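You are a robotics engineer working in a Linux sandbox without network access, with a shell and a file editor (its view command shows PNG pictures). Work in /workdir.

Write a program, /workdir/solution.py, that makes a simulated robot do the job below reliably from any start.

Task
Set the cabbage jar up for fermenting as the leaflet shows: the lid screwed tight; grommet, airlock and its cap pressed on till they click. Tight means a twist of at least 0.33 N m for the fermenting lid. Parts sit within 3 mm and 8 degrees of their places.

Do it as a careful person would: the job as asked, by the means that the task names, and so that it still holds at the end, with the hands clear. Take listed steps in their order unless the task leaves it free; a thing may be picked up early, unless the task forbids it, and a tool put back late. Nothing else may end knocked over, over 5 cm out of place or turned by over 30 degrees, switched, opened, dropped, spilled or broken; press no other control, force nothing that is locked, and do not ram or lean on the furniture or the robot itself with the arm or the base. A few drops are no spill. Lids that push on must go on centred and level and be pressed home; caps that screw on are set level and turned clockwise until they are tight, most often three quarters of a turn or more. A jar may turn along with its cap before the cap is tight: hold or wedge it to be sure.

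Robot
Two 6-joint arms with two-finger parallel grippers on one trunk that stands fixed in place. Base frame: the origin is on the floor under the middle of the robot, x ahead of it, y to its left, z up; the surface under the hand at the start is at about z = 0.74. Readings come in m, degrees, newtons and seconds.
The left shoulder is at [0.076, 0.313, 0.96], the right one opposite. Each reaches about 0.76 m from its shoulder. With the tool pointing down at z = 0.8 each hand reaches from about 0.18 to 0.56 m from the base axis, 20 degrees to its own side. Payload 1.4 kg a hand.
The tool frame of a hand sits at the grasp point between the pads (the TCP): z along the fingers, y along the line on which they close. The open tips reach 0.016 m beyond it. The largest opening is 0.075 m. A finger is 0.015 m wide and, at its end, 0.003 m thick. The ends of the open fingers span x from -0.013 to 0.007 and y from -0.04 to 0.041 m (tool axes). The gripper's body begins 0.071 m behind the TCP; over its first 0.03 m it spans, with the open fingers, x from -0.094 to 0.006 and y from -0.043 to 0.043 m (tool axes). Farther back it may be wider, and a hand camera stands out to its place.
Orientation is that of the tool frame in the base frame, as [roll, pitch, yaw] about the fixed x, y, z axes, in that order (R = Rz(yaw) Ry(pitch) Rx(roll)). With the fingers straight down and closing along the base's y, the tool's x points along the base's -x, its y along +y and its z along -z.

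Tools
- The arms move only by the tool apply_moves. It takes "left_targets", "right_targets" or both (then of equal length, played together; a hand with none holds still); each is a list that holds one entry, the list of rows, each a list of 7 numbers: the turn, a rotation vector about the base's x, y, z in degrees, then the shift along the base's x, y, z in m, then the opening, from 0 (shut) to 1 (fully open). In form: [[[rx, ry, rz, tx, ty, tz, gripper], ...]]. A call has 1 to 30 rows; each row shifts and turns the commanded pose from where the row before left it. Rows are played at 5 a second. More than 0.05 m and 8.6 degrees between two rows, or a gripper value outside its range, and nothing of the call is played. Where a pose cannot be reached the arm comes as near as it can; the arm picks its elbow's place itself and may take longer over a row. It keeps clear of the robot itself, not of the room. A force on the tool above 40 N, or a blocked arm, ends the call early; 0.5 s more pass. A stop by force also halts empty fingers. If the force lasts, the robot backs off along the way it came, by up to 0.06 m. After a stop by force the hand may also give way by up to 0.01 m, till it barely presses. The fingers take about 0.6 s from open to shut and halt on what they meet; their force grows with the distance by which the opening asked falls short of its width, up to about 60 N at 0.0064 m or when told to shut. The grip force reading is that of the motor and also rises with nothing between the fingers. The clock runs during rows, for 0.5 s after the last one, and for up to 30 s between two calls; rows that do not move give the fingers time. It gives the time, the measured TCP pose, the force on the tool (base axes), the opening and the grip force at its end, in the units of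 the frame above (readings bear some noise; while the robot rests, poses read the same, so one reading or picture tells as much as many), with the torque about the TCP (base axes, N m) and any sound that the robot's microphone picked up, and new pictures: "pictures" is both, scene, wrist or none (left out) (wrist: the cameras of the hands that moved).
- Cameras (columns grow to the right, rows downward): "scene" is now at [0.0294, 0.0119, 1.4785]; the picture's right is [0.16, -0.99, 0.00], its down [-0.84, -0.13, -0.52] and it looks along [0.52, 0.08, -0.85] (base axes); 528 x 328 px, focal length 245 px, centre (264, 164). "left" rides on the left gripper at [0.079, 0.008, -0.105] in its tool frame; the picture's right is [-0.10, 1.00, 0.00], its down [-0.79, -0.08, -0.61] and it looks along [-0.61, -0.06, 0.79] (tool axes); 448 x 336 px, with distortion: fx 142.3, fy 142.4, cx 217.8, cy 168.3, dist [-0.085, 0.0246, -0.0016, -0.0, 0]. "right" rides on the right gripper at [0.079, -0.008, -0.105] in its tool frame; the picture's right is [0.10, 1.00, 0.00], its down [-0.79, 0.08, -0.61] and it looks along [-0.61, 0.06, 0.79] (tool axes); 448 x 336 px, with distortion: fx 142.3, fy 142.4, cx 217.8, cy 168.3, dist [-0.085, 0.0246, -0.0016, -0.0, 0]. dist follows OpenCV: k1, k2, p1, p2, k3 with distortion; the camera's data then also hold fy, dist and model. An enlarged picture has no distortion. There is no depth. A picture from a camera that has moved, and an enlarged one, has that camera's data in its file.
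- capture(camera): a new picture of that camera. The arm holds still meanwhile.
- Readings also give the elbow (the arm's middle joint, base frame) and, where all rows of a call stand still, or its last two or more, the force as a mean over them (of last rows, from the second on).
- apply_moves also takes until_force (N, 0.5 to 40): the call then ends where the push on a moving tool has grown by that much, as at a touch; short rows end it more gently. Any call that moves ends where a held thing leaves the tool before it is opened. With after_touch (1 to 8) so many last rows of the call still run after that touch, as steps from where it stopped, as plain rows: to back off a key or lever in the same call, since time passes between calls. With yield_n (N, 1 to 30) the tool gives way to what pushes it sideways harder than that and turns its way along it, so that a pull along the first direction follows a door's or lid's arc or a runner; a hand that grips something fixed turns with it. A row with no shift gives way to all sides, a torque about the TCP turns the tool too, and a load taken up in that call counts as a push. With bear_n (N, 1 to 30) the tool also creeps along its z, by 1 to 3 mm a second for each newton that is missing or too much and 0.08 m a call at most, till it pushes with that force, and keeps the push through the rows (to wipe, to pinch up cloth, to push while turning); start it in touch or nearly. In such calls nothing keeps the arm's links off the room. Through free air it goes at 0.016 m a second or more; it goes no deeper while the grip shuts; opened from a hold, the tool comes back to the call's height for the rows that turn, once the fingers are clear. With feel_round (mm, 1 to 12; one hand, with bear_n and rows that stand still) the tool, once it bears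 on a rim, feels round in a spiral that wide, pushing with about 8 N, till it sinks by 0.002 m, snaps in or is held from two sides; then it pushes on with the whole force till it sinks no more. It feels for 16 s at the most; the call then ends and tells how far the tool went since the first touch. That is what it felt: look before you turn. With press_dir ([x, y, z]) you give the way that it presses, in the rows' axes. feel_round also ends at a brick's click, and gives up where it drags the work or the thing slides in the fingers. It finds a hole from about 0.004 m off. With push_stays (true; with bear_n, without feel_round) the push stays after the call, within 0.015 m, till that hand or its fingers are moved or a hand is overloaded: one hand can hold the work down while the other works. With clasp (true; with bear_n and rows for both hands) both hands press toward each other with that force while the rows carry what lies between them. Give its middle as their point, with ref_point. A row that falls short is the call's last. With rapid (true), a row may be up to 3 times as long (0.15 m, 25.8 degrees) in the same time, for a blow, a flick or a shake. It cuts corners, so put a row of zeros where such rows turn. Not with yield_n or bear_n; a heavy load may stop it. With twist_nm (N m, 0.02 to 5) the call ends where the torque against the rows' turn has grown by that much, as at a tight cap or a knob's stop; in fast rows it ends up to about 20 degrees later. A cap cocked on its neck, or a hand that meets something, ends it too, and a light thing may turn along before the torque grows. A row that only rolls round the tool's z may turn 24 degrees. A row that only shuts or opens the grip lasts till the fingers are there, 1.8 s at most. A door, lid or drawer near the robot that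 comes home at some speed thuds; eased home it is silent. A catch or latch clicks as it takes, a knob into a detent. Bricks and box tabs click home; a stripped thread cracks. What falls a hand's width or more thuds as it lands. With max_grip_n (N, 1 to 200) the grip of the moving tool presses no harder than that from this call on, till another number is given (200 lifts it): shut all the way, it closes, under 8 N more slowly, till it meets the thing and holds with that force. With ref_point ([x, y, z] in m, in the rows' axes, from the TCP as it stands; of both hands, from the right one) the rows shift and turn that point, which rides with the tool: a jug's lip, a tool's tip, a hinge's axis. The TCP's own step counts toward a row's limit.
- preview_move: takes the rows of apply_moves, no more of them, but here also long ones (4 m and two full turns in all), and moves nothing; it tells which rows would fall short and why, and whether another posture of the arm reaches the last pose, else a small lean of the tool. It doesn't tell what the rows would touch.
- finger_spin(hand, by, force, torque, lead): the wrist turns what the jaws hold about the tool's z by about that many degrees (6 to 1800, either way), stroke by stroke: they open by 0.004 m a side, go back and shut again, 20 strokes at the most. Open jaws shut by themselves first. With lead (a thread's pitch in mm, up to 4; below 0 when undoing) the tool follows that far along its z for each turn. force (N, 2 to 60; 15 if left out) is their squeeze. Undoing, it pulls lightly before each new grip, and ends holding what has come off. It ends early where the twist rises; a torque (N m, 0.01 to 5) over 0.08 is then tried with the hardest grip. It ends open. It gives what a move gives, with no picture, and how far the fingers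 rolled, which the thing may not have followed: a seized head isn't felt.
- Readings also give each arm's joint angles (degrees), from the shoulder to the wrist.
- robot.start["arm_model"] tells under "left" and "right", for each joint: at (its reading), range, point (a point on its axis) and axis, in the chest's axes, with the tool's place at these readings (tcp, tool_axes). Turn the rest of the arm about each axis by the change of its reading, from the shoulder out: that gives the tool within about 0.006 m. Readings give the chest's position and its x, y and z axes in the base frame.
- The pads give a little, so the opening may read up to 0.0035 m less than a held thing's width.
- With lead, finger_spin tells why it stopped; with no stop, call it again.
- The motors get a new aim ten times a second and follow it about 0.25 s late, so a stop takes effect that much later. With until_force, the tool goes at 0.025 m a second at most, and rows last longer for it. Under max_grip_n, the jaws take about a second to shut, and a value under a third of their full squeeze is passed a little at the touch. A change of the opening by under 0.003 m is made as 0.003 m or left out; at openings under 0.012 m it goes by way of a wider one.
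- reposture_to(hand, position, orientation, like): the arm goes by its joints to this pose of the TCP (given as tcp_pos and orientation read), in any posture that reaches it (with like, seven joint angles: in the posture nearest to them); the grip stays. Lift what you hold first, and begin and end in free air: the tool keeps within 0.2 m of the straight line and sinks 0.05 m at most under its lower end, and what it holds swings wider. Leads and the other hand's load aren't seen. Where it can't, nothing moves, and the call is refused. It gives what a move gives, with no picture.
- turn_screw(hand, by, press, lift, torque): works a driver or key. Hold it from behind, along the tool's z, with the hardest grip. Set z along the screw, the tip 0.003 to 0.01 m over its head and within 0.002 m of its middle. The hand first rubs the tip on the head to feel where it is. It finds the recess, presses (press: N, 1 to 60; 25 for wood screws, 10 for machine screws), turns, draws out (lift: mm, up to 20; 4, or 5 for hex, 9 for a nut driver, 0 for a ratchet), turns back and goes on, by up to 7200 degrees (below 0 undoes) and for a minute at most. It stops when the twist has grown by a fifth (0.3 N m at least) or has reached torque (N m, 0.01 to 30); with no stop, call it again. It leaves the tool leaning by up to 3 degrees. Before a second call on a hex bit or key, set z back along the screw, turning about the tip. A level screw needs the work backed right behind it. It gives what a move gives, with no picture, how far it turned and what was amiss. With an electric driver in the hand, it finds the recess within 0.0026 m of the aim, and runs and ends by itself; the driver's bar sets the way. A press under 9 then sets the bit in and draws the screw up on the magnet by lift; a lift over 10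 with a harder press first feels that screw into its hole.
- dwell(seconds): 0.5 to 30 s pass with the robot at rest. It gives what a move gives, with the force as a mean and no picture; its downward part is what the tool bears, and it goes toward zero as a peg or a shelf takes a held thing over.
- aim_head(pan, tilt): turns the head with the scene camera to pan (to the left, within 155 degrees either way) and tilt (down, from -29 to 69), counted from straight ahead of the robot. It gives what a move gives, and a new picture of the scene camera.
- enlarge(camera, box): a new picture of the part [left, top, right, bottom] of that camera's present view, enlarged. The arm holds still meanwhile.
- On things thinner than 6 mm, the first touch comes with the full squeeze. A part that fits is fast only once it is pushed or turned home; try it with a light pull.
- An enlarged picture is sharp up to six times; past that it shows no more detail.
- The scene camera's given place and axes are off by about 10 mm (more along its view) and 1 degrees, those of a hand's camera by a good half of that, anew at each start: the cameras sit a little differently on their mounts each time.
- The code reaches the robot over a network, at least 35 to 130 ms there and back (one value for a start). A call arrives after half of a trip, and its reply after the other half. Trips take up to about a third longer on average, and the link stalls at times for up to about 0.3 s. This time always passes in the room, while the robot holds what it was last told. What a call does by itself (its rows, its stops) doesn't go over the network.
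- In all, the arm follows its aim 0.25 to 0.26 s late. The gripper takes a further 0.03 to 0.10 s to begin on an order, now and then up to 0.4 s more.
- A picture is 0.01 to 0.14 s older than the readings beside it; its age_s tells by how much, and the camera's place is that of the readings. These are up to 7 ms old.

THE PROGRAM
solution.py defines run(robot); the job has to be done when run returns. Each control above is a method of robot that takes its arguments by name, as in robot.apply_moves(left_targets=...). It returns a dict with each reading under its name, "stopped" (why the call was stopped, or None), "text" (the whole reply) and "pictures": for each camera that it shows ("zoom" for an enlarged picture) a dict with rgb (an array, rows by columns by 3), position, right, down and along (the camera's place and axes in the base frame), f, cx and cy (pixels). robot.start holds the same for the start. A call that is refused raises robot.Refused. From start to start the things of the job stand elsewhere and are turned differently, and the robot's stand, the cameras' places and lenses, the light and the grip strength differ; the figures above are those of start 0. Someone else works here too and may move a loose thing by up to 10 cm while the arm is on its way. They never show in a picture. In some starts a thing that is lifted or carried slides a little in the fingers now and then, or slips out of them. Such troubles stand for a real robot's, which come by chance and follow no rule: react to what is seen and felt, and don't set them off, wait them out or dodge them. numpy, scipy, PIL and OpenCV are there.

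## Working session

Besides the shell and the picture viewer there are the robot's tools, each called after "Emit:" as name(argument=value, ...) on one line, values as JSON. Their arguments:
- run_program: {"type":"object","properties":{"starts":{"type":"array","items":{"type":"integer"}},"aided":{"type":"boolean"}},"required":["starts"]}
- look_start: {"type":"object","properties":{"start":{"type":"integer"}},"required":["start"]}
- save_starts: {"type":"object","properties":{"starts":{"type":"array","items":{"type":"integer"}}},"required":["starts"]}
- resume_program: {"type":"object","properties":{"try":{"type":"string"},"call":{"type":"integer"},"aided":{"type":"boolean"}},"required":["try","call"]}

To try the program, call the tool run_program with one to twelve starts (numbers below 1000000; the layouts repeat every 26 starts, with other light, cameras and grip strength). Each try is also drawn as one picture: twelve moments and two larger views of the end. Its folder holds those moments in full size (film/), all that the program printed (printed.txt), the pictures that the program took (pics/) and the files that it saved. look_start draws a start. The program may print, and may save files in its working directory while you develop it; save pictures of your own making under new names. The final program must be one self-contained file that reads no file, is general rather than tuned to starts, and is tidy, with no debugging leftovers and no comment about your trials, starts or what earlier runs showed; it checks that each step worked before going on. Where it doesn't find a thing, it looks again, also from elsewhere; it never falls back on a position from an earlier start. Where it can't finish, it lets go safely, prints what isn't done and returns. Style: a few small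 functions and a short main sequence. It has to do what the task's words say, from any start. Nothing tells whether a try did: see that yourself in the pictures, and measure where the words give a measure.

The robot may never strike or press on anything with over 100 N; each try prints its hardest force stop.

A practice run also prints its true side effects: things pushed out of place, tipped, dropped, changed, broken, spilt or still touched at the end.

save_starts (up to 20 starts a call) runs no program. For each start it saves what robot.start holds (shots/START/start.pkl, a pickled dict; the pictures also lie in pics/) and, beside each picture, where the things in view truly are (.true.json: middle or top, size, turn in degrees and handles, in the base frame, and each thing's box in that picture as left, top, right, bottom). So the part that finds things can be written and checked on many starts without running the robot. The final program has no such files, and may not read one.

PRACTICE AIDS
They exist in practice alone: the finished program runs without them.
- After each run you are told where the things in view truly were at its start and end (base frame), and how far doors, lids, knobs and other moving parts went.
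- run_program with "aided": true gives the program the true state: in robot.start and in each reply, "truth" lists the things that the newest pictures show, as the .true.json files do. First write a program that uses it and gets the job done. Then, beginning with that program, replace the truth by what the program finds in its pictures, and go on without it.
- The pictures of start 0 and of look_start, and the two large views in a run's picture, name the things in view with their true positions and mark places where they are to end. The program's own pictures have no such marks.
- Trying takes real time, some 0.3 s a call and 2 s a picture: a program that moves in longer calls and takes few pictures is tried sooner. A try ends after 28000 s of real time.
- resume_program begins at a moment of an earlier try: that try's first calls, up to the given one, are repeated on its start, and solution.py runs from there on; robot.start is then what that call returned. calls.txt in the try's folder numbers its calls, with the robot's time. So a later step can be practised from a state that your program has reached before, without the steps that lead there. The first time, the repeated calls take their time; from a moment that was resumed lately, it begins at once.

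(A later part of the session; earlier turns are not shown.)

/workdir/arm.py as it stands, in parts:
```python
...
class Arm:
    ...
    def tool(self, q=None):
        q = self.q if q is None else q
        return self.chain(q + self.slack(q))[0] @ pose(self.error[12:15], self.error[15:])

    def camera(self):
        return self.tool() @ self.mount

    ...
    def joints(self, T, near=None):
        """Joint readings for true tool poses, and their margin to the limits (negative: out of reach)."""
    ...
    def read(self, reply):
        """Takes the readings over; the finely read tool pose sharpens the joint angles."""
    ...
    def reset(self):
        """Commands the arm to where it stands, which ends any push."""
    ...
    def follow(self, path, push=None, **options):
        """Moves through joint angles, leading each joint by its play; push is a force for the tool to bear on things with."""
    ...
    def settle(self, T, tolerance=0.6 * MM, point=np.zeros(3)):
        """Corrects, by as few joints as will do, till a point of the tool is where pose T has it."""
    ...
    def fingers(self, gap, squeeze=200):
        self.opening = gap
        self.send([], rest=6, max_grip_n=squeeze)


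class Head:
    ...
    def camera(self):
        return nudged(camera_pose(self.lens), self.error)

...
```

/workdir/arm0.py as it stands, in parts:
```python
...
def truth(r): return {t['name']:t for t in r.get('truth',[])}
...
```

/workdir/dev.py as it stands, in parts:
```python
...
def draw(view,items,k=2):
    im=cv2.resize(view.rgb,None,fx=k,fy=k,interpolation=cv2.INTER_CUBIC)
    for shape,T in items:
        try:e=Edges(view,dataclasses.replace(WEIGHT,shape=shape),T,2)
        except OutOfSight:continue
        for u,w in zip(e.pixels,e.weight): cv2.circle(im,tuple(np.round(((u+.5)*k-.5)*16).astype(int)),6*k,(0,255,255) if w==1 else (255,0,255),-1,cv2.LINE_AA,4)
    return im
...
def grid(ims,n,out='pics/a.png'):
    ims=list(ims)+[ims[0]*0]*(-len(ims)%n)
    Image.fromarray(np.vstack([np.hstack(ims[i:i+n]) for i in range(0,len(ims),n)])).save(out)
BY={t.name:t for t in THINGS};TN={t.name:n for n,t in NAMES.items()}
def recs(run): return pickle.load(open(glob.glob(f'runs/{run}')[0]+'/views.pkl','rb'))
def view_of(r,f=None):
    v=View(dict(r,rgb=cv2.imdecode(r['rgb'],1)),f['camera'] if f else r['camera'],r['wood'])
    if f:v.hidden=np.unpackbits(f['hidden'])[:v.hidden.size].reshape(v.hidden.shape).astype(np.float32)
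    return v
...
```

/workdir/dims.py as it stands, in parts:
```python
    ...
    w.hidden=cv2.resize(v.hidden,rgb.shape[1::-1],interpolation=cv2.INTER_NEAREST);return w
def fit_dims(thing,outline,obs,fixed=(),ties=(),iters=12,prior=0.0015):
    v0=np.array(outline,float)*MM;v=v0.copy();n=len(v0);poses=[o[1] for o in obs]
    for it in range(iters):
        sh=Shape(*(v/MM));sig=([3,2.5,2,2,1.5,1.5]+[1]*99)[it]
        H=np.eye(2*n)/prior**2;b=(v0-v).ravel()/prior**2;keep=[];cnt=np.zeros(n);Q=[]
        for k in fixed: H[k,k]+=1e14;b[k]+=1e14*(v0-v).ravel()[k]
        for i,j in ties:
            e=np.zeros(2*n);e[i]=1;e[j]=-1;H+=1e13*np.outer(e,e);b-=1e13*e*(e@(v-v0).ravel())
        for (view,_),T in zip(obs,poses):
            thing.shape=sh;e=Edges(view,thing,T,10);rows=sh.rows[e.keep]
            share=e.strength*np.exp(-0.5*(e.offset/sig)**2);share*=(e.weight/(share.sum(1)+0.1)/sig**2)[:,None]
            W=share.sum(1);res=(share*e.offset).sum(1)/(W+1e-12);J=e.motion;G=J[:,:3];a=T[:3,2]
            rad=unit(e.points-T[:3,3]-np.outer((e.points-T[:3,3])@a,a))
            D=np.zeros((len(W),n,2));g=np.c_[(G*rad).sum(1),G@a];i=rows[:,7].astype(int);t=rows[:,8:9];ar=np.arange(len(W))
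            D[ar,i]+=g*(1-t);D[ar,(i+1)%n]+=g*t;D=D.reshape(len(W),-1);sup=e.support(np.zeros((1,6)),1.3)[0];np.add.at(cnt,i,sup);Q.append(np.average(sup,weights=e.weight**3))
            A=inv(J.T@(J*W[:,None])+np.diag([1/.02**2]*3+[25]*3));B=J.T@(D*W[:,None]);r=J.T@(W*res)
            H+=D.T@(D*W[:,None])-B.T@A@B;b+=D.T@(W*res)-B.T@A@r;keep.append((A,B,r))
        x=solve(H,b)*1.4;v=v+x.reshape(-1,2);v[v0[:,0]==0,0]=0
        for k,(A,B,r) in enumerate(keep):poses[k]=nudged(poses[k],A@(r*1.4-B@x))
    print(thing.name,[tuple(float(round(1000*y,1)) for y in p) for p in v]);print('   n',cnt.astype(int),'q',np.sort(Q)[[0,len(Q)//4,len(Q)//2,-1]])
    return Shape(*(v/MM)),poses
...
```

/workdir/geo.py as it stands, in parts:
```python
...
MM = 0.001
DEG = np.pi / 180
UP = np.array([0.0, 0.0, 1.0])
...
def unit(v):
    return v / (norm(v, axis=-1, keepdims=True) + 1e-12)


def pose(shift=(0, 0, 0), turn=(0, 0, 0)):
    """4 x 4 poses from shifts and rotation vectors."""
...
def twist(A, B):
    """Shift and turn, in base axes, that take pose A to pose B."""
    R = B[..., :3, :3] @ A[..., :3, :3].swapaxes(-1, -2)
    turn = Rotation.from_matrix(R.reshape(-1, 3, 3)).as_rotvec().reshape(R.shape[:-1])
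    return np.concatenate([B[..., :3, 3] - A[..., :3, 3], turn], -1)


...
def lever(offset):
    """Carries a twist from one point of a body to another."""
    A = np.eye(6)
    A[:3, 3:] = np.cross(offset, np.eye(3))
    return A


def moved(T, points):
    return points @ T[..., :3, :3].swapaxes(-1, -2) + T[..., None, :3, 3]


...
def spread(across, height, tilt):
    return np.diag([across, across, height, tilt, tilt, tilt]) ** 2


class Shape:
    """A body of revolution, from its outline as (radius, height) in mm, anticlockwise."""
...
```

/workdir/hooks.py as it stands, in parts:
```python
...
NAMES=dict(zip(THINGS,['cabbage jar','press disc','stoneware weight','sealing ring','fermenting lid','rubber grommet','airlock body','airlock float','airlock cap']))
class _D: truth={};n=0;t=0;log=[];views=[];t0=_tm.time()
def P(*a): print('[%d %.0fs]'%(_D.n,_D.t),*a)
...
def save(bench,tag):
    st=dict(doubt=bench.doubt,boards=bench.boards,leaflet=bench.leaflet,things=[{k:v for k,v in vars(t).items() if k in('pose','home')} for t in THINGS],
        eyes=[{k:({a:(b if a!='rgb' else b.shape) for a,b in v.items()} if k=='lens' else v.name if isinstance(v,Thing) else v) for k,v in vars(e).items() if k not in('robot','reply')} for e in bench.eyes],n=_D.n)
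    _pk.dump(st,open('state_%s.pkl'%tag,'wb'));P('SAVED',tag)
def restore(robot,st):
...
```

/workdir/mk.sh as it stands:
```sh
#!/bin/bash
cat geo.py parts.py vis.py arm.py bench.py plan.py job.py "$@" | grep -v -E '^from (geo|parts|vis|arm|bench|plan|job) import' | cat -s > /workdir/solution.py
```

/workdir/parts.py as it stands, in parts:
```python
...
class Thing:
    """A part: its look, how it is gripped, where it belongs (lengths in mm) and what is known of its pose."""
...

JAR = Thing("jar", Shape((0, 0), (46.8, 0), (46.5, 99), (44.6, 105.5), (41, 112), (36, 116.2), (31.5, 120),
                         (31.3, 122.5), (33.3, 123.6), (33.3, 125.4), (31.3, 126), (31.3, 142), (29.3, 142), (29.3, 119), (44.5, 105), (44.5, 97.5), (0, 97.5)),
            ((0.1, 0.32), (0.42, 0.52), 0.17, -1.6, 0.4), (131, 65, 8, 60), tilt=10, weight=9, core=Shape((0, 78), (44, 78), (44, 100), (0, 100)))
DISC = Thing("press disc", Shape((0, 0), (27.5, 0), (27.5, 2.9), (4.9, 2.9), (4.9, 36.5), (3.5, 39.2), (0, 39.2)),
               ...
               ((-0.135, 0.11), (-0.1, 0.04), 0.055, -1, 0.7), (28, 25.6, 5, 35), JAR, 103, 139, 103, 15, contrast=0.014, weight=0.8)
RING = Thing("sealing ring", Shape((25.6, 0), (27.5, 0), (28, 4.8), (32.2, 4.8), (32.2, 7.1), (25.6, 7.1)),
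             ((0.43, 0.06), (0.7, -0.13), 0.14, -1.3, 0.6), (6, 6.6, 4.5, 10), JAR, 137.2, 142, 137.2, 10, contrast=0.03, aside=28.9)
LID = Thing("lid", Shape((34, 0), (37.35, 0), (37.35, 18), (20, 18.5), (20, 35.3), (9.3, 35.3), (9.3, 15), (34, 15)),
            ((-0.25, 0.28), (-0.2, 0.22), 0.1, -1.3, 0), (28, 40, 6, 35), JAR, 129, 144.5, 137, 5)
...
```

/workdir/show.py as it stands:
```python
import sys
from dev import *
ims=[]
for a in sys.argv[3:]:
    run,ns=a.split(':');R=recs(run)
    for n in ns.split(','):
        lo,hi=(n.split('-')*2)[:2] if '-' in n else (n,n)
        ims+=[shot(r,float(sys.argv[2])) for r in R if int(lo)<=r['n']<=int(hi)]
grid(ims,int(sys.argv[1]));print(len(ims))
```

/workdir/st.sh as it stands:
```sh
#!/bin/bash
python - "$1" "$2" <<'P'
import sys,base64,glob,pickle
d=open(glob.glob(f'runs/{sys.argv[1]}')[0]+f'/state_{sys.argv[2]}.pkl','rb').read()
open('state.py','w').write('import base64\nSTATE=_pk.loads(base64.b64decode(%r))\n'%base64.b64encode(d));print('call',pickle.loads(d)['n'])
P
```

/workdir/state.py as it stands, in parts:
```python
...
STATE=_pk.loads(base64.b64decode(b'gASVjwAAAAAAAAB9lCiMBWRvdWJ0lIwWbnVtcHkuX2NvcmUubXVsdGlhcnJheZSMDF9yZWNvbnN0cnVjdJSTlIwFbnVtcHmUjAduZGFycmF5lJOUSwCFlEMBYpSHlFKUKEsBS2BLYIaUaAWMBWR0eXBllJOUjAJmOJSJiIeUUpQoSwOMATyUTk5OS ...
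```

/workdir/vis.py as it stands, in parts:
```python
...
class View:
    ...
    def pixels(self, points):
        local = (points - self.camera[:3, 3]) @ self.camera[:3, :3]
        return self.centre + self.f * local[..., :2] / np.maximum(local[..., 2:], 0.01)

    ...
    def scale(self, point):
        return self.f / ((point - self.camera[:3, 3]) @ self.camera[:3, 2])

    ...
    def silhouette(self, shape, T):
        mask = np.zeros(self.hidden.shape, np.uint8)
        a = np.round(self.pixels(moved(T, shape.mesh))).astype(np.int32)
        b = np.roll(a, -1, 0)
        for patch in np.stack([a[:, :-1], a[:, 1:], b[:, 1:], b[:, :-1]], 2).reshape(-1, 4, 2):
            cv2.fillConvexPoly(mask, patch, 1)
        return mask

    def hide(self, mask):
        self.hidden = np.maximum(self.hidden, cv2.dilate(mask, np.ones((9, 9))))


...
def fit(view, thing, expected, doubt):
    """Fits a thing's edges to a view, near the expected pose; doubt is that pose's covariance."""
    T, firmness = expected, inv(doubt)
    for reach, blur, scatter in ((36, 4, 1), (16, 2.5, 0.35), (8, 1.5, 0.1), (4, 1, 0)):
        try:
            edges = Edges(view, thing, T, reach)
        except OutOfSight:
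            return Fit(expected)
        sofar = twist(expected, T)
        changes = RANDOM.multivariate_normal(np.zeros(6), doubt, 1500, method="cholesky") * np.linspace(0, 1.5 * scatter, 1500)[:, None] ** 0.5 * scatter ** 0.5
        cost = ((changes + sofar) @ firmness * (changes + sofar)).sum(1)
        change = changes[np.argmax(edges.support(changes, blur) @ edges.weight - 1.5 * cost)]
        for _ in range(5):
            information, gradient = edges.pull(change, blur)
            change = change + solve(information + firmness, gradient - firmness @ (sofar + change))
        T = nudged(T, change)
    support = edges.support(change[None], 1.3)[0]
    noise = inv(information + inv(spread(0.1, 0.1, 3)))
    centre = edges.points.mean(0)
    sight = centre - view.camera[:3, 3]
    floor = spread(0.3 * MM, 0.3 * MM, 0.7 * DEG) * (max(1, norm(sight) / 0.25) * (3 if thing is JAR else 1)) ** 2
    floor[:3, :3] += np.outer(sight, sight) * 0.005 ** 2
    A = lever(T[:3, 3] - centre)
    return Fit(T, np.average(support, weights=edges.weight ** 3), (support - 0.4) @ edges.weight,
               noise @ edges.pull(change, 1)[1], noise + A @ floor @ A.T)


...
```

```bash
cd /workdir && python show.py 3 1 017_start0:148,152,165,193,196,202 && python - <<'E'
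from dev import *
for r in recs('017_start0'):
    F={f['name']:f for f in r['fits']}
    if 'sealing ring' in F and 'jar' in F and not r['held']:
        a=inv(F['sealing ring']['camera'])@F['sealing ring']['pose'];j=inv(F['jar']['camera'])@F['jar']['pose']
        d=a[:3,3]-(j@pose(UP*.1372))[:3,3];R=F['jar']['camera'][:3,:3];w=R@d;h=unit((R@a[:3,3])*[1,1,0])
        print(r['n'],r['side'],'q %.2f %.2f'%(F['sealing ring']['q'],F['jar']['q']),'ring-jar along %.1f side %.1f up %.1f'%(w@h*1000,np.cross(h,w)[2]*1000,w[2]*1000),'angle %.1f'%np.degrees(np.arccos(a[:3,2]@j[:3,2])),'dist %.0f'%(norm(a[:3,3])*1000))
E
```

```text
6
148 left q 0.90 0.69 ring-jar along -1.8 side 0.3 up 4.1 angle 0.6 dist 181
150 left q 0.90 0.70 ring-jar along -0.1 side 0.6 up 4.3 angle 0.8 dist 191
152 left q 0.90 0.71 ring-jar along -3.2 side 1.5 up 6.8 angle 1.2 dist 166
154 left q 0.92 0.72 ring-jar along 0.3 side 0.4 up 5.5 angle 1.8 dist 178
156 left q 0.93 0.69 ring-jar along 0.1 side 0.3 up 3.6 angle 1.1 dist 167
158 left q 0.93 0.65 ring-jar along -1.6 side 0.7 up 4.0 angle 0.1 dist 184
160 left q 0.88 0.65 ring-jar along -2.6 side 0.5 up 3.1 angle 0.9 dist 168
162 left q 0.93 0.65 ring-jar along -1.9 side 0.3 up 3.1 angle 0.5 dist 194
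165 right q 0.54 0.59 ring-jar along -1.0 side -5.4 up -0.9 angle 1.2 dist 175
167 right q 0.93 0.70 ring-jar along 1.3 side -0.5 up 2.5 angle 1.0 dist 153
169 right q 0.94 0.71 ring-jar along 0.9 side -0.6 up 3.0 angle 1.2 dist 164
171 right q 0.92 0.59 ring-jar along -6.4 side -2.0 up -0.5 angle 2.4 dist 156
173 right q 0.91 0.62 ring-jar along -2.6 side -0.3 up 2.4 angle 0.6 dist 175
175 right q 0.92 0.67 ring-jar along 1.5 side 0.3 up 2.5 angle 1.7 dist 173
177 right q 0.92 0.71 ring-jar along 1.1 side -0.3 up 3.2 angle 0.9 dist 180
179 right q 0.93 0.68 ring-jar along 0.9 side -0.3 up 2.0 angle 1.6 dist 182
```

View /workdir/pics/a.png

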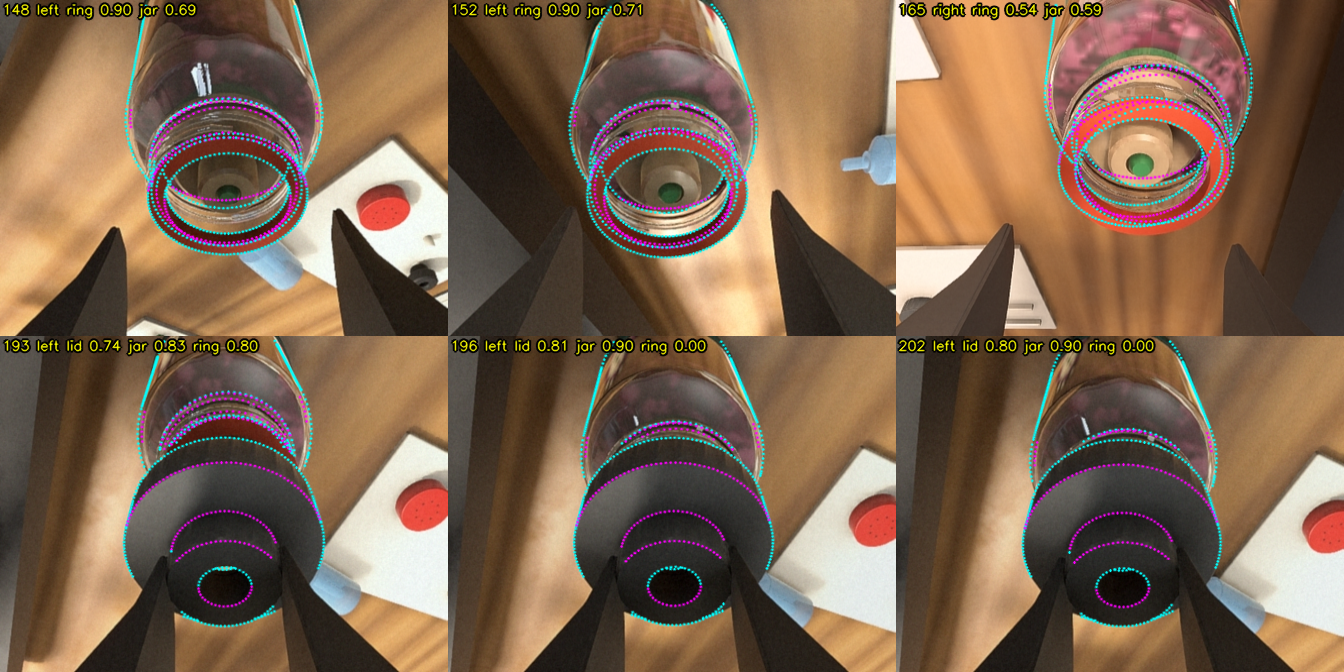

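```bash
cd /workdir && python - <<'E'
s=open('dims.py').read()
s=s.replace("prior=0.0015):","prior=0.0015,anchor=None):")
s=s.replace("for (view,_),T in zip(obs,poses):","for (view,T0),T in zip(obs,poses):")
s=s.replace("A=inv(J.T@(J*W[:,None])+np.diag([1/.02**2]*3+[25]*3));B=J.T@(D*W[:,None]);r=J.T@(W*res)","Pp=np.diag([1/.02**2]*3+[25]*3) if anchor is None else anchor;A=inv(J.T@(J*W[:,None])+Pp);B=J.T@(D*W[:,None]);r=J.T@(W*res)-(0 if anchor is None else Pp@twist(T0,T))")
open('dims.py','w').write(s)
s=open('parts.py').read()
s=s.replace("Shape((25.6, 0), (27.5, 0), (28, 4.8), (32.2, 4.8), (32.2, 7.1), (25.6, 7.1))","Shape((25.8, 0), (27.7, 0), (28.2, 4.9), (32.45, 4.9), (32.45, 7.3), (25.8, 7.3))").replace("aside=28.9","aside=29.1")
open('parts.py','w').write(s)
s=open('vis.py').read()
s=s.replace('''    for reach, blur, scatter in ((36, 4, 1), (16, 2.5, 0.35), (8, 1.5, 0.1), (4, 1, 0)):
''','''    middle = moved(T, thing.shape.middle[None])[0]
    A = lever(middle - T[:3, 3])[:3]
    far = np.clip(2.5 * np.trace(A @ doubt @ A.T) ** 0.5 * view.scale(middle), 24, 80) // 1
    for reach, blur, scatter in ((far, far / 9, 1), (24, 3.5, 15 / far), (16, 2.5, 8 / far), (8, 1.5, 2 / far), (4, 1, 0)):
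''')
open('vis.py','w').write(s)
E
cat > t11.py <<'E'
from dims import *
obs=[];ro=[]
for r in recs('017_start0'):
    F={f['name']:f for f in r['fits']}
    if 'sealing ring' in F and 'jar' in F and not r['held'] and r['n']!=165:
        f=F['sealing ring'];v=view_of(r,f);g=fit(v,RING,f['pose'],spread(2*MM,2*MM,2*DEG));ro.append((view_of(r,f),g.pose))
        v.hide(v.silhouette(RING.shape,g.pose));obs.append((v,g.pose@pose(-UP*.1371)))
fit_dims(dataclasses.replace(RING),RING.shape.outline/MM,ro,[1,3,6,8],[(5,7),(9,11)],iters=8,prior=.0007)
A=lever(UP*-.137);out=JAR.shape.outline/MM
sh,poses=fit_dims(JAR,out,obs,[1,3,25,27],[],iters=14,prior=.001,anchor=inv(A@spread(.1*MM,.1*MM,1*DEG)@A.T))
ims=[]
for k in (0,2,5,8,10,13):
    v=obs[k][0];T=poses[k];v.hidden*=0;im=draw(v,[(sh,T)],4);u=(v.pixels(moved(T,UP[None]*.116))[0]*4).astype(int);h=int(.062*v.scale(T[:3,3]+UP*.13)*4)
    im=np.pad(im,((900,900),(900,900),(0,0)))[u[1]+900-h:u[1]+900+h,u[0]+900-h:u[0]+900+h];ims.append(cv2.resize(im,(480,480),interpolation=cv2.INTER_AREA))
grid(ims,3)
E
python t11.py
```

```text
sealing ring [(25.9, -0.0), (27.9, 0.0), (28.2, 4.7), (32.4, 4.7), (32.5, 7.2), (25.8, 7.2)]
   n [ 725   56    0  701 1586 1286] q [0.89 0.91 0.93 0.94]
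jar [(0.0, 0.0), (47.0, -0.0), (45.9, 98.3), (43.5, 104.7), (39.6, 111.3), (36.0, 116.2), (31.8, 120.5), (31.3, 122.5), (33.4, 123.4), (33.6, 126.3), (32.4, 127.8), (35.1, 141.4), (29.3, 142.0), (29.6, 119.0), (45.1, 105.7), (44.8, 101.0), (0.0, 97.5)]
   n [   0 1168  130   30    4    0  204    0  426  482  445  304    0  312   19  257    0] q [0.69 0.75 0.8  0.84]
```

View /workdir/pics/a.png

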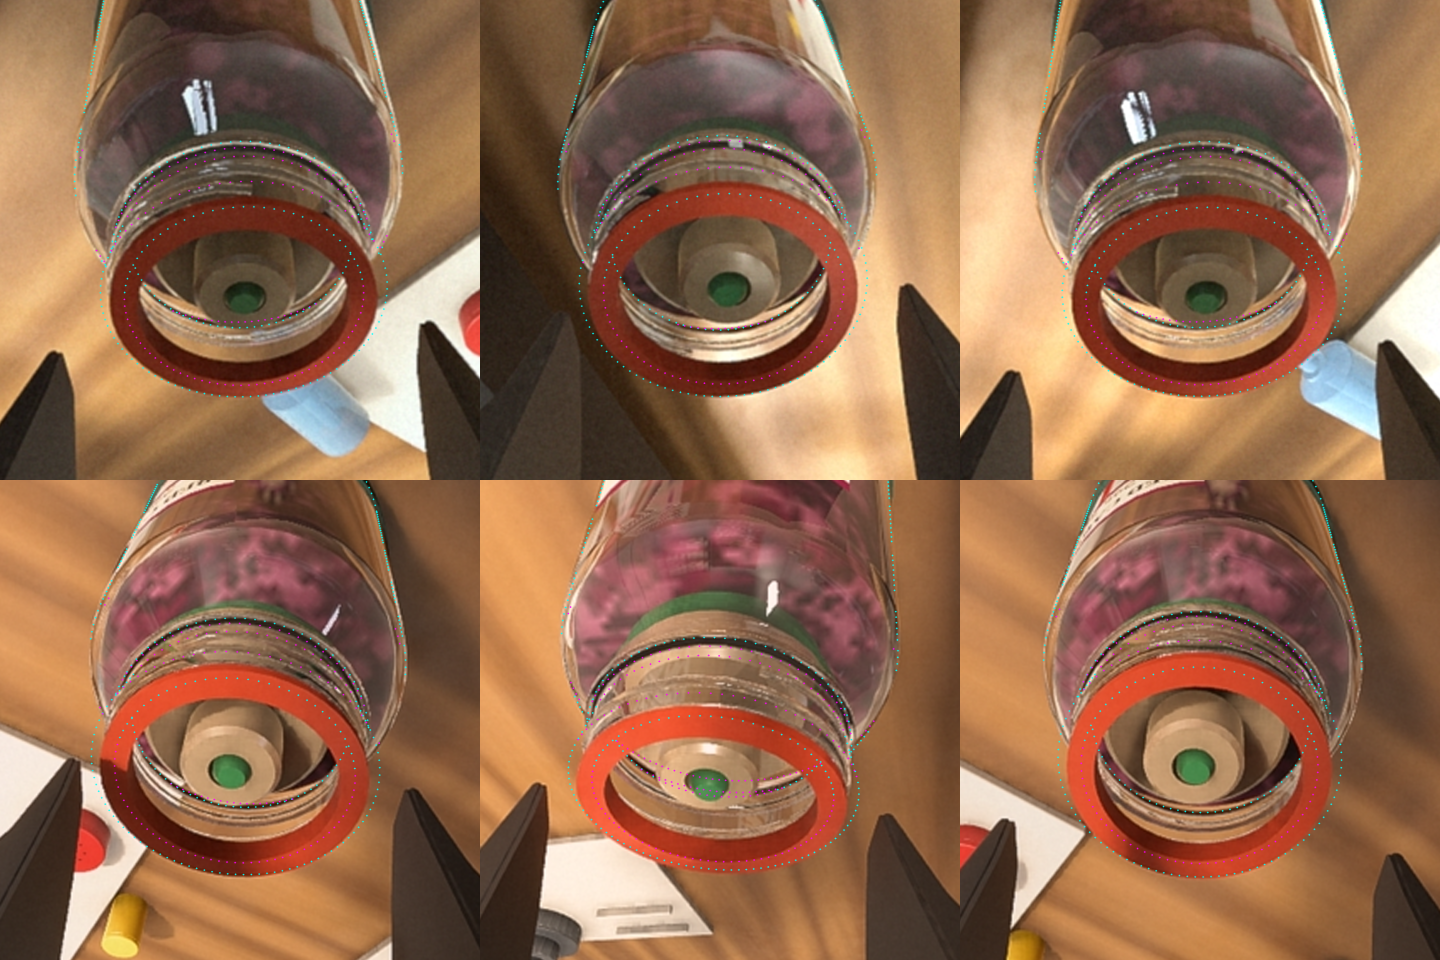

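```bash
cd /workdir && python - <<'E'
s=open('parts.py').read()
a=s.index('JAR = Thing("jar", Shape(');b=s.index("            ((0.1, 0.32)")
s=s[:a]+'''JAR = Thing("jar", Shape((0, 0), (47.5, 0), (47.5, 13), (46, 14), (46, 98), (43.7, 104.7), (39.6, 111.3), (36, 116), (31.2, 120.5), (31.2, 122.7),
                         (33.3, 123.8), (33.3, 126), (31.2, 127), (31.2, 142), (29, 142), (29, 119), (44.3, 103), (44.3, 100), (0, 100)),
'''+s[b:]
open('parts.py','w').write(s)
E
cat > t14.py <<'E'
import sys
from dims import *
for run in sys.argv[1:]:
  for r in recs(run):
    F=r['fits']
    if r['held'] and r['held']!='jar' and len(F)>1 or (len(F)==2 and F[1]['name']=='jar' and r['n']%3==0):
        th=BY[F[0]['name']];g=fit(view_of(r,F[0]),th,F[0]['pose'],spread(2*MM,2*MM,2*DEG))
        if TN[th.name] not in r['truth']:continue
        for f in F[1:]:
            m=BY[f['name']];v=view_of(r,f);v.camera=F[0]['camera'];A=lever(-UP*.12*(m is JAR));j=fit(v,m,v.camera@inv(f['camera'])@f['pose'],A@spread(3*MM,3*MM,.7*DEG)@A.T)
            if j.quality==0:continue
            top=moved(j.pose,UP[None]*m.shape.height)[0]-UP*m.shape.height/2
            d=(moved(g.pose,th.shape.middle[None])[0]-top)-(np.array(r['truth'][TN[th.name]]['centre'])-r['truth'][TN[m.name]]['centre']);h=unit((j.pose[:3,3]-v.camera[:3,3])*[1,1,0])
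            print(r['n'],th.name,m.name,'q %.2f %.2f'%(g.quality,j.quality),'err along %.1f side %.1f up %.1f'%(d@h*1000,np.cross(h,d)[2]*1000,d[2]*1000))
E
python t14.py 013_start0 014_start0 016_start0 017_start0
```

```text
21 jar jar q 0.80 0.78 err along -2.3 side -1.0 up 0.1
45 press disc jar q 0.90 0.81 err along 1.7 side -0.2 up 0.6
47 press disc jar q 0.92 0.77 err along -0.1 side 0.3 up 1.4
55 press disc jar q 0.92 0.81 err along 0.5 side -0.5 up 0.8
46 press disc jar q 0.91 0.79 err along 0.7 side -0.5 up 0.4
50 press disc jar q 0.90 0.80 err along 1.4 side -0.4 up -0.4
55 press disc jar q 0.88 0.81 err along 0.7 side -0.7 up 1.6
79 weight jar q 0.64 0.80 err along -0.9 side -1.5 up 2.5
79 weight press disc q 0.64 0.64 err along -2.4 side 0.5 up 3.5
81 weight jar q 0.68 0.78 err along -1.1 side -0.6 up 2.0
81 weight press disc q 0.68 0.57 err along -0.0 side -0.3 up 1.0
89 weight jar q 0.68 0.80 err along -0.7 side -0.8 up 0.9
89 weight press disc q 0.68 0.42 err along -1.6 side -2.1 up 0.1
122 sealing ring jar q 0.93 0.82 err along 1.2 side 0.3 up 4.2
124 sealing ring jar q 0.90 0.84 err along 1.6 side 0.4 up 0.8
132 sealing ring jar q 0.91 0.86 err along -0.4 side -0.5 up 0.4
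150 sealing ring jar q 0.92 0.69 err along 0.5 side -0.6 up 3.6
156 sealing ring jar q 0.93 0.69 err along 1.9 side -1.3 up 2.0
162 sealing ring jar q 0.90 0.66 err along 1.1 side -1.6 up 0.3
165 sealing ring jar q 0.92 0.63 err along -4.0 side -3.5 up 3.9
171 sealing ring jar q 0.93 0.62 err along -6.8 side -1.1 up -1.5
177 sealing ring jar q 0.93 0.70 err along 0.4 side 0.1 up 3.2
193 lid jar q 0.74 0.80 err along 4.0 side -0.7 up -0.2
193 lid sealing ring q 0.74 0.85 err along 0.7 side 0.6 up 0.3
196 lid jar q 0.80 0.87 err along 0.8 side -1.4 up 2.0
202 lid jar q 0.80 0.85 err along 0.9 side -0.3 up 3.0
209 lid jar q 0.81 0.86 err along 2.1 side -0.5 up 2.7
```

```bash
cd /workdir && cat > exp/e9.py <<'E'
def turned(T,centre,angle):
    return pose(centre)@pose(turn=np.multiply.outer(angle,UP))@pose(-centre)@T
def status(arm,tag):
    z=arm.robot.enlarge(camera='scene',box=[200,150,360,250]);r=arm.reply
    P(tag,'q5 %.0f lag %.1f'%(arm.q[5]/DEG,(arm.command-arm.q)[5]/DEG),'f',r['left_contact_force'],'tz',r['left_wrist_torque'][2],[(_D.truth[NAMES[t]]['yaw'],np.round(np.array(_D.truth[NAMES[t]]['centre'])*1000).astype(int).tolist()) for t in (LID,JAR)])
@guarded
def run(robot):
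    b=restore(robot,STATE);arm=b.arms[0];arm.fingers(0,60);status(arm,'start')
    for stroke in range(4):
        centre=(arm.tool()@arm.in_hand)[:3,3];T0=arm.tool();q0=arm.q[5];done=0
        try:
            while arm.q[5]<70*DEG:
                path,m=arm.joints(turned(T0,centre,-(done+np.arange(1,7)*6)*DEG),arm.q);done+=36
                arm.follow(path,push=-UP*12,twist_nm=0.4);status(arm,'turn')
        except Setback as e:status(arm,str(e)[:60]);save(b,'tight');break
        arm.reset();T=arm.tool();centre=(T@arm.in_hand)[:3,3];arm.fingers(.06)
        arm.follow(arm.joints(turned(T,centre,np.arange(1,29)*6*DEG),arm.q)[0]);arm.settle(turned(T,centre,168*DEG),1*MM);arm.fingers(0,60);status(arm,'regrip')
E
./st.sh 017_start0 on; ./mk.sh hooks.py state.py exp/e9.py
```

```text
call 209
```

Emit:
resume_program(try="017_start0", call=209, aided=true)

```text
start 0: the program ran to its end; ended at 321 s after 37 calls; force stops 1, the hardest at 40 N; side effects: kraut lid is still touched; picture: runs/018_start0/film.png
truly, at the start (base frame, m): cabbage jar middle [0.425, 0.108, 0.811], turned 18.0 degrees; press disc middle [0.42, 0.219, 0.768], turned 166.0 degrees; stoneware weight middle [0.543, 0.213, 0.764], turned -166.0 degrees; sealing ring middle [0.447, 0.31, 0.76], turned -90.0 degrees; airlock float middle [0.504, 0.02, 0.758], turned 168.0 degrees; fermenting lid middle [0.552, 0.31, 0.766], turned -90.0 degrees; rubber grommet middle [0.56, -0.066, 0.759], turned -40.0 degrees; airlock body middle [0.401, -0.137, 0.765], turned -102.0 degrees; airlock cap middle [0.445, -0.037, 0.756], turned 62.0 degrees; red hose plug middle [0.438, -0.441, 0.756], turned 5.0 degrees; green hose plug middle [0.438, -0.401, 0.756], turned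 -15.0 degrees; red hose plug middle [0.438, -0.479, 0.756], turned -19.0 degrees; green hose plug middle [0.438, -0.363, 0.756], turned 10.0 degrees; black hose plug middle [0.438, 0.583, 0.756], turned -37.0 degrees; black hose plug middle [0.438, 0.621, 0.756], turned 36.0 degrees; long hose board middle [0.552, -0.46, 0.744], turned -90.0 degrees
truly, at the end (base frame, m): cabbage jar middle [0.278, -0.098, 0.813], turned -134.0 degrees; press disc middle [0.275, -0.105, 0.862], turned -6.0 degrees; stoneware weight middle [0.274, -0.105, 0.863], turned 22.0 degrees; sealing ring middle [0.275, -0.102, 0.886], turned 97.0 degrees; airlock float middle [0.504, 0.02, 0.758], turned 168.0 degrees; fermenting lid middle [0.268, -0.104, 0.898], turned 120.0 degrees; rubber grommet middle [0.56, -0.066, 0.759], turned -40.0 degrees; airlock body middle [0.401, -0.137, 0.765], turned -102.0 degrees; airlock cap middle [0.445, -0.037, 0.756], turned 62.0 degrees; green hose plug middle [0.438, -0.401, 0.756], turned -15.0 degrees; red hose plug middle [0.438, -0.441, 0.756], turned 5.0 degrees; green hose plug middle [0.438, -0.363, 0.756], turned 10.0 degrees; red hose plug middle [0.438, -0.479, 0.756], turned -19.0 degrees; airlock board middle [0.502, -0.07, 0.753], turned -90.0 degrees; long hose board middle [0.552, -0.46, 0.744], turned -90.0 degrees; green hose middle [0.576, -0.381, 0.752]
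[211 290s] start q5 -2 lag 0.0 f [0.0, 0.1, 15.0] tz -0.07 [(-167.0, [252, -20, 893]), (-11.0, [252, -21, 811])]
[213 293s] turn q5 -35 lag -1.9 f [-3.4, 1.1, 12.0] tz 0.08 [(158.0, [253, -21, 892]), (-12.0, [253, -21, 811])]
[215 294s] turn q5 -70 lag -2.7 f [-0.2, -2.3, 15.6] tz 0.07 [(123.0, [253, -20, 891]), (-12.0, [253, -20, 811])]
[217 296s] turn q5 -106 lag -2.7 f [2.5, -1.8, 15.4] tz 0.08 [(87.0, [253, -20, 891]), (-12.0, [253, -20, 811])]
[219 298s] turn q5 -116 lag -29.8 f [-0.4, 1.8, 12.0] tz 0.09 [(78.0, [253, -21, 891]), (-12.0, [253, -21, 811])]
[222 304s] turn q5 3 lag 176.9 f [-3.2, 6.3, 25.3] tz -0.02 [(-169.0, [248, -61, 900]), (-11.0, [250, -40, 821])]
[224 306s] turn q5 -27 lag 167.3 f [-1.3, 0.1, 24.0] tz 0.2 [(158.0, [254, -64, 899]), (-40.0, [264, -47, 820])]
[226 308s] turn q5 -61 lag 164.6 f [-0.4, 2.0, 26.1] tz 0.15 [(121.0, [268, -61, 898]), (-71.0, [280, -55, 818])]
[228 310s] turn q5 -99 lag 165.7 f [1.8, 2.2, 23.7] tz 0.12 [(84.0, [283, -74, 895]), (-107.0, [288, -76, 814])]
[230 312s] turn q5 -118 lag 149.7 f [0.8, 1.0, 20.8] tz 0.07 [(65.0, [282, -87, 893]), (-123.0, [282, -88, 812])]
[232 313s] turn q5 -119 lag 116.0 f [2.9, 1.2, 20.7] tz 0.0 [(64.0, [282, -88, 893]), (-124.0, [282, -89, 812])]
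[234 314s] turn q5 -119 lag 81.7 f [1.7, 0.5, 21.0] tz -0.09 [(64.0, [282, -87, 893]), (-124.0, [282, -89, 812])]
[236 314s] turn q5 -119 lag 46.5 f [1.7, 0.2, 20.3] tz -0.04 [(64.0, [282, -88, 893]), (-124.0, [282, -89, 812])]
[238 315s] turn q5 -119 lag 10.3 f [3.2, -0.3, 21.3] tz -0.08 [(64.0, [282, -88, 893]), (-124.0, [282, -89, 812])]
[240 316s] turn q5 -119 lag -26.4 f [2.2, 1.3, 19.0] tz -0.11 [(64.0, [282, -88, 893]), (-124.0, [282, -89, 811])]
[243 320s] turn q5 -49 lag 228.0 f [-1.7, 9.5, 17.9] tz 0.08 [(122.0, [266, -120, 901]), (-132.0, [276, -107, 818])]
[244 321s]    >> apply_moves stops so far: 1, the hardest at 40 N | stopped in row 3 (left hand): the force on the tool passed its limit at 40 N (the readings are from after the stop); the commanded pose is now the measured one
[246 321s] stopped in row 3 (left hand): the force on the tool passed i q5 -50 lag 0.0 f [2.9, -1.7, 0.3] tz -0.01 [(120.0, [268, -104, 898]), (-134.0, [278, -98, 813])]
[246 321s] SAVED tight
[246 321s] real 185 s, 0 views
```

```bash
cd /workdir && sed -i 's/while arm.q\[5\]<70\*DEG/while arm.q[5]>-65*DEG/' exp/e9.py && ./mk.sh hooks.py state.py exp/e9.py
```

```text
(no output)
```

Emit:
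resume_program(try="017_start0", call=209, aided=true)

```text
start 0: the program ran to its end; ended at 365 s after 58 calls; force stops 0; side effects: kraut lid is still touched; picture: runs/019_start0/film.png
truly, at the start (base frame, m): cabbage jar middle [0.425, 0.108, 0.811], turned 18.0 degrees; press disc middle [0.42, 0.219, 0.768], turned 166.0 degrees; stoneware weight middle [0.543, 0.213, 0.764], turned -166.0 degrees; sealing ring middle [0.447, 0.31, 0.76], turned -90.0 degrees; airlock float middle [0.504, 0.02, 0.758], turned 168.0 degrees; fermenting lid middle [0.552, 0.31, 0.766], turned -90.0 degrees; rubber grommet middle [0.56, -0.066, 0.759], turned -40.0 degrees; airlock body middle [0.401, -0.137, 0.765], turned -102.0 degrees; airlock cap middle [0.445, -0.037, 0.756], turned 62.0 degrees; red hose plug middle [0.438, -0.441, 0.756], turned 5.0 degrees; green hose plug middle [0.438, -0.401, 0.756], turned -15.0 degrees; red hose plug middle [0.438, -0.479, 0.756], turned -19.0 degrees; green hose plug middle [0.438, -0.363, 0.756], turned 10.0 degrees; black hose plug middle [0.438, 0.583, 0.756], turned -37.0 degrees; black hose plug middle [0.438, 0.621, 0.756], turned 36.0 degrees; long hose board middle [0.552, -0.46, 0.744], turned -90.0 degrees
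truly, at the end (base frame, m): cabbage jar middle [0.254, -0.031, 0.811], turned -60.0 degrees; airlock float middle [0.504, 0.02, 0.758], turned 168.0 degrees; fermenting lid middle [0.254, -0.031, 0.886], turned 140.0 degrees; rubber grommet middle [0.56, -0.066, 0.759], turned -40.0 degrees; airlock body middle [0.401, -0.137, 0.765], turned -102.0 degrees; airlock cap middle [0.445, -0.037, 0.756], turned 62.0 degrees; green hose plug middle [0.438, -0.401, 0.756], turned -15.0 degrees; red hose plug middle [0.438, -0.441, 0.756], turned 5.0 degrees; green hose plug middle [0.438, -0.363, 0.756], turned 10.0 degrees; red hose plug middle [0.438, -0.479, 0.756], turned -19.0 degrees; airlock board middle [0.502, -0.07, 0.753], turned -90.0 degrees; long hose board middle [0.552, -0.46, 0.744], turned -90.0 degrees; green hose middle [0.576, -0.381, 0.752]; red hose middle [0.576, -0.461, 0.752]; jar weight board middle [0.502, 0.27, 0.748], turned -90.0 degrees
[211 290s] start q5 -2 lag 0.0 f [0.2, -0.3, 15.2] tz -0.09 [(-167.0, [252, -20, 893]), (-11.0, [252, -21, 811])]
[213 293s] turn q5 -35 lag -2.1 f [-2.4, 1.7, 11.6] tz 0.07 [(158.0, [253, -21, 892]), (-12.0, [253, -21, 811])]
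[215 295s] turn q5 -71 lag -1.7 f [0.9, -2.5, 14.2] tz 0.04 [(122.0, [253, -20, 891]), (-12.0, [253, -20, 811])]
[221 307s] regrip q5 94 lag 0.6 f [-0.9, 1.2, -0.3] tz -0.05 [(153.0, [253, -21, 892]), (-12.0, [253, -20, 811])]
[223 309s] turn q5 59 lag -2.5 f [-0.1, -1.2, 5.9] tz 0.1 [(119.0, [253, -21, 891]), (-12.0, [253, -20, 811])]
[225 311s] turn q5 24 lag -2.4 f [0.5, -1.2, 9.4] tz 0.1 [(83.0, [253, -20, 891]), (-12.0, [253, -20, 811])]
[227 313s] turn q5 -10 lag -2.5 f [0.9, -1.1, 10.3] tz 0.06 [(47.0, [253, -20, 890]), (-12.0, [253, -20, 811])]
[229 315s] turn q5 -45 lag -2.5 f [0.6, 1.3, 0.3] tz 0.09 [(11.0, [253, -21, 889]), (-13.0, [253, -21, 811])]
[231 317s] turn q5 -81 lag -2.6 f [-2.5, 3.7, 7.8] tz 0.06 [(-25.0, [253, -21, 889]), (-13.0, [253, -21, 811])]
[242 333s] regrip q5 83 lag 0.5 f [-0.4, 0.3, -0.5] tz -0.05 [(7.0, [253, -21, 889]), (-13.0, [253, -21, 811])]
[244 336s] turn q5 49 lag -2.5 f [-0.6, -0.8, 9.5] tz 0.1 [(-27.0, [254, -21, 889]), (-13.0, [254, -21, 811])]
[246 338s] turn q5 14 lag -2.7 f [-0.7, 0.0, 6.6] tz 0.1 [(-62.0, [254, -21, 888]), (-14.0, [254, -21, 811])]
[248 340s] turn q5 -21 lag -2.7 f [2.3, -2.4, 9.2] tz 0.07 [(-98.0, [254, -21, 888]), (-14.0, [254, -21, 811])]
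[250 342s] turn q5 -56 lag -2.9 f [-0.8, 3.1, 9.3] tz 0.09 [(-134.0, [254, -21, 887]), (-14.0, [254, -21, 811])]
[252 344s] turn q5 -93 lag -2.6 f [1.6, 1.8, 9.6] tz 0.01 [(-170.0, [254, -21, 886]), (-14.0, [254, -21, 811])]
[260 357s] regrip q5 74 lag 0.9 f [-2.2, 0.7, 4.4] tz 0.01 [(-118.0, [254, -20, 887]), (-14.0, [254, -21, 811])]
[262 359s] turn q5 40 lag -2.6 f [-0.6, 0.4, 10.0] tz 0.11 [(-152.0, [254, -21, 887]), (-14.0, [254, -21, 811])]
[264 361s] turn q5 6 lag -3.1 f [1.6, -1.8, 9.1] tz 0.27 [(173.0, [256, -28, 886]), (-28.0, [256, -28, 811])]
[265 364s]    >> apply_moves stopped in row 6 (left hand): the torque grew by the amount asked; the commanded pose is now the measured one
[267 365s] stopped in row 6 (left hand): the torque grew by the amount  q5 -27 lag -0.1 f [-0.9, 0.0, 5.3] tz 0.08 [(140.0, [254, -31, 886]), (-60.0, [254, -31, 811])]
[267 365s] SAVED tight
[267 365s] real 183 s, 0 views
```

```bash
cd /workdir && python - <<'E'
s=open('exp/e9.py').read()
s=s[:s.index('@guarded')]+'''@guarded
def run(robot):
    b=restore(robot,STATE);arm=b.arms[0]
    def go(n,a,f):
        arm.read(robot.apply_moves(left_targets=[[[0,0,-a,0,0,0,0]]*n],bear_n=f,press_dir=[0,0,-1],pictures='none'));arm.command=arm.q;status(arm,'%d N'%f)
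    for f in (10,20,30):
        go(10,0,f)
        for k in range(4):go(3,1.5,f)
'''
open('exp/e10.py','w').write(s)
E
./st.sh 019_start0 tight; ./mk.sh hooks.py state.py exp/e10.py
```

```text
call 267
```

Emit:
resume_program(try="019_start0", call=267, aided=true)

```text
start 0: the program ran to its end; ended at 388 s after 30 calls; force stops 0; side effects: kraut lid is still touched; picture: runs/020_start0/film.png
truly, at the start (base frame, m): cabbage jar middle [0.425, 0.108, 0.811], turned 18.0 degrees; press disc middle [0.42, 0.219, 0.768], turned 166.0 degrees; stoneware weight middle [0.543, 0.213, 0.764], turned -166.0 degrees; sealing ring middle [0.447, 0.31, 0.76], turned -90.0 degrees; airlock float middle [0.504, 0.02, 0.758], turned 168.0 degrees; fermenting lid middle [0.552, 0.31, 0.766], turned -90.0 degrees; rubber grommet middle [0.56, -0.066, 0.759], turned -40.0 degrees; airlock body middle [0.401, -0.137, 0.765], turned -102.0 degrees; airlock cap middle [0.445, -0.037, 0.756], turned 62.0 degrees; red hose plug middle [0.438, -0.441, 0.756], turned 5.0 degrees; green hose plug middle [0.438, -0.401, 0.756], turned -15.0 degrees; red hose plug middle [0.438, -0.479, 0.756], turned -19.0 degrees; green hose plug middle [0.438, -0.363, 0.756], turned 10.0 degrees; black hose plug middle [0.438, 0.583, 0.756], turned -37.0 degrees; black hose plug middle [0.438, 0.621, 0.756], turned 36.0 degrees; long hose board middle [0.552, -0.46, 0.744], turned -90.0 degrees
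truly, at the end (base frame, m): cabbage jar middle [0.226, -0.039, 0.812], turned -107.0 degrees; airlock float middle [0.504, 0.02, 0.758], turned 168.0 degrees; fermenting lid middle [0.226, -0.038, 0.887], turned 92.0 degrees; rubber grommet middle [0.56, -0.066, 0.759], turned -40.0 degrees; airlock body middle [0.401, -0.137, 0.765], turned -102.0 degrees; airlock cap middle [0.445, -0.037, 0.756], turned 62.0 degrees; green hose plug middle [0.438, -0.401, 0.756], turned -15.0 degrees; red hose plug middle [0.438, -0.441, 0.756], turned 5.0 degrees; green hose plug middle [0.438, -0.363, 0.756], turned 10.0 degrees; red hose plug middle [0.438, -0.479, 0.756], turned -19.0 degrees; airlock board middle [0.502, -0.07, 0.753], turned -90.0 degrees; long hose board middle [0.552, -0.46, 0.744], turned -90.0 degrees; green hose middle [0.576, -0.381, 0.752]; red hose middle [0.576, -0.461, 0.752]; jar weight board middle [0.502, 0.27, 0.748], turned -90.0 degrees
[269 367s] 10 N q5 -26 lag 0.0 f [2.0, -1.5, 10.2] tz 0.03 [(140.0, [254, -31, 886]), (-60.0, [254, -31, 811])]
[271 369s] 10 N q5 -27 lag 0.0 f [-0.2, -0.4, 10.6] tz 0.41 [(140.0, [254, -31, 886]), (-60.0, [254, -31, 811])]
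[273 370s] 10 N q5 -31 lag 0.0 f [-0.8, 0.3, 6.6] tz 0.54 [(136.0, [253, -31, 886]), (-64.0, [253, -31, 811])]
[275 371s] 10 N q5 -33 lag 0.0 f [-1.7, -0.1, 12.4] tz 0.8 [(133.0, [253, -32, 886]), (-66.0, [253, -32, 811])]
[277 372s] 10 N q5 -38 lag 0.0 f [-1.5, -0.2, 11.7] tz 0.75 [(128.0, [252, -32, 886]), (-71.0, [252, -32, 811])]
[279 375s] 20 N q5 -39 lag 0.0 f [1.0, -1.5, 20.8] tz 0.53 [(127.0, [251, -32, 886]), (-72.0, [251, -32, 811])]
[281 376s] 20 N q5 -41 lag 0.0 f [-2.4, 0.7, 19.8] tz 0.96 [(126.0, [251, -33, 886]), (-73.0, [251, -33, 811])]
[283 378s] 20 N q5 -48 lag 0.0 f [-1.0, -0.9, 23.1] tz 0.4 [(118.0, [247, -35, 886]), (-81.0, [247, -35, 811])]
[285 379s] 20 N q5 -52 lag 0.0 f [-2.0, -0.9, 21.2] tz 0.32 [(113.0, [243, -37, 886]), (-86.0, [243, -37, 811])]
[287 380s] 20 N q5 -56 lag 0.0 f [-2.9, -1.6, 20.9] tz 0.38 [(109.0, [240, -37, 886]), (-90.0, [240, -38, 811])]
[289 383s] 30 N q5 -57 lag 0.0 f [-1.9, -1.8, 29.0] tz 0.18 [(108.0, [239, -38, 886]), (-91.0, [239, -38, 811])]
[291 384s] 30 N q5 -59 lag 0.0 f [-2.9, -1.0, 32.6] tz 0.45 [(106.0, [238, -38, 886]), (-93.0, [238, -39, 811])]
[293 386s] 30 N q5 -63 lag 0.0 f [-2.6, -0.1, 32.2] tz 0.45 [(102.0, [234, -39, 886]), (-97.0, [234, -39, 811])]
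[295 387s] 30 N q5 -68 lag 0.0 f [-3.9, -0.8, 30.9] tz 0.49 [(97.0, [230, -39, 887]), (-102.0, [230, -40, 811])]
[297 388s] 30 N q5 -73 lag 0.0 f [-5.3, -1.9, 30.3] tz 0.47 [(92.0, [226, -38, 887]), (-107.0, [226, -39, 812])]
[297 388s] real 248 s, 0 views
```

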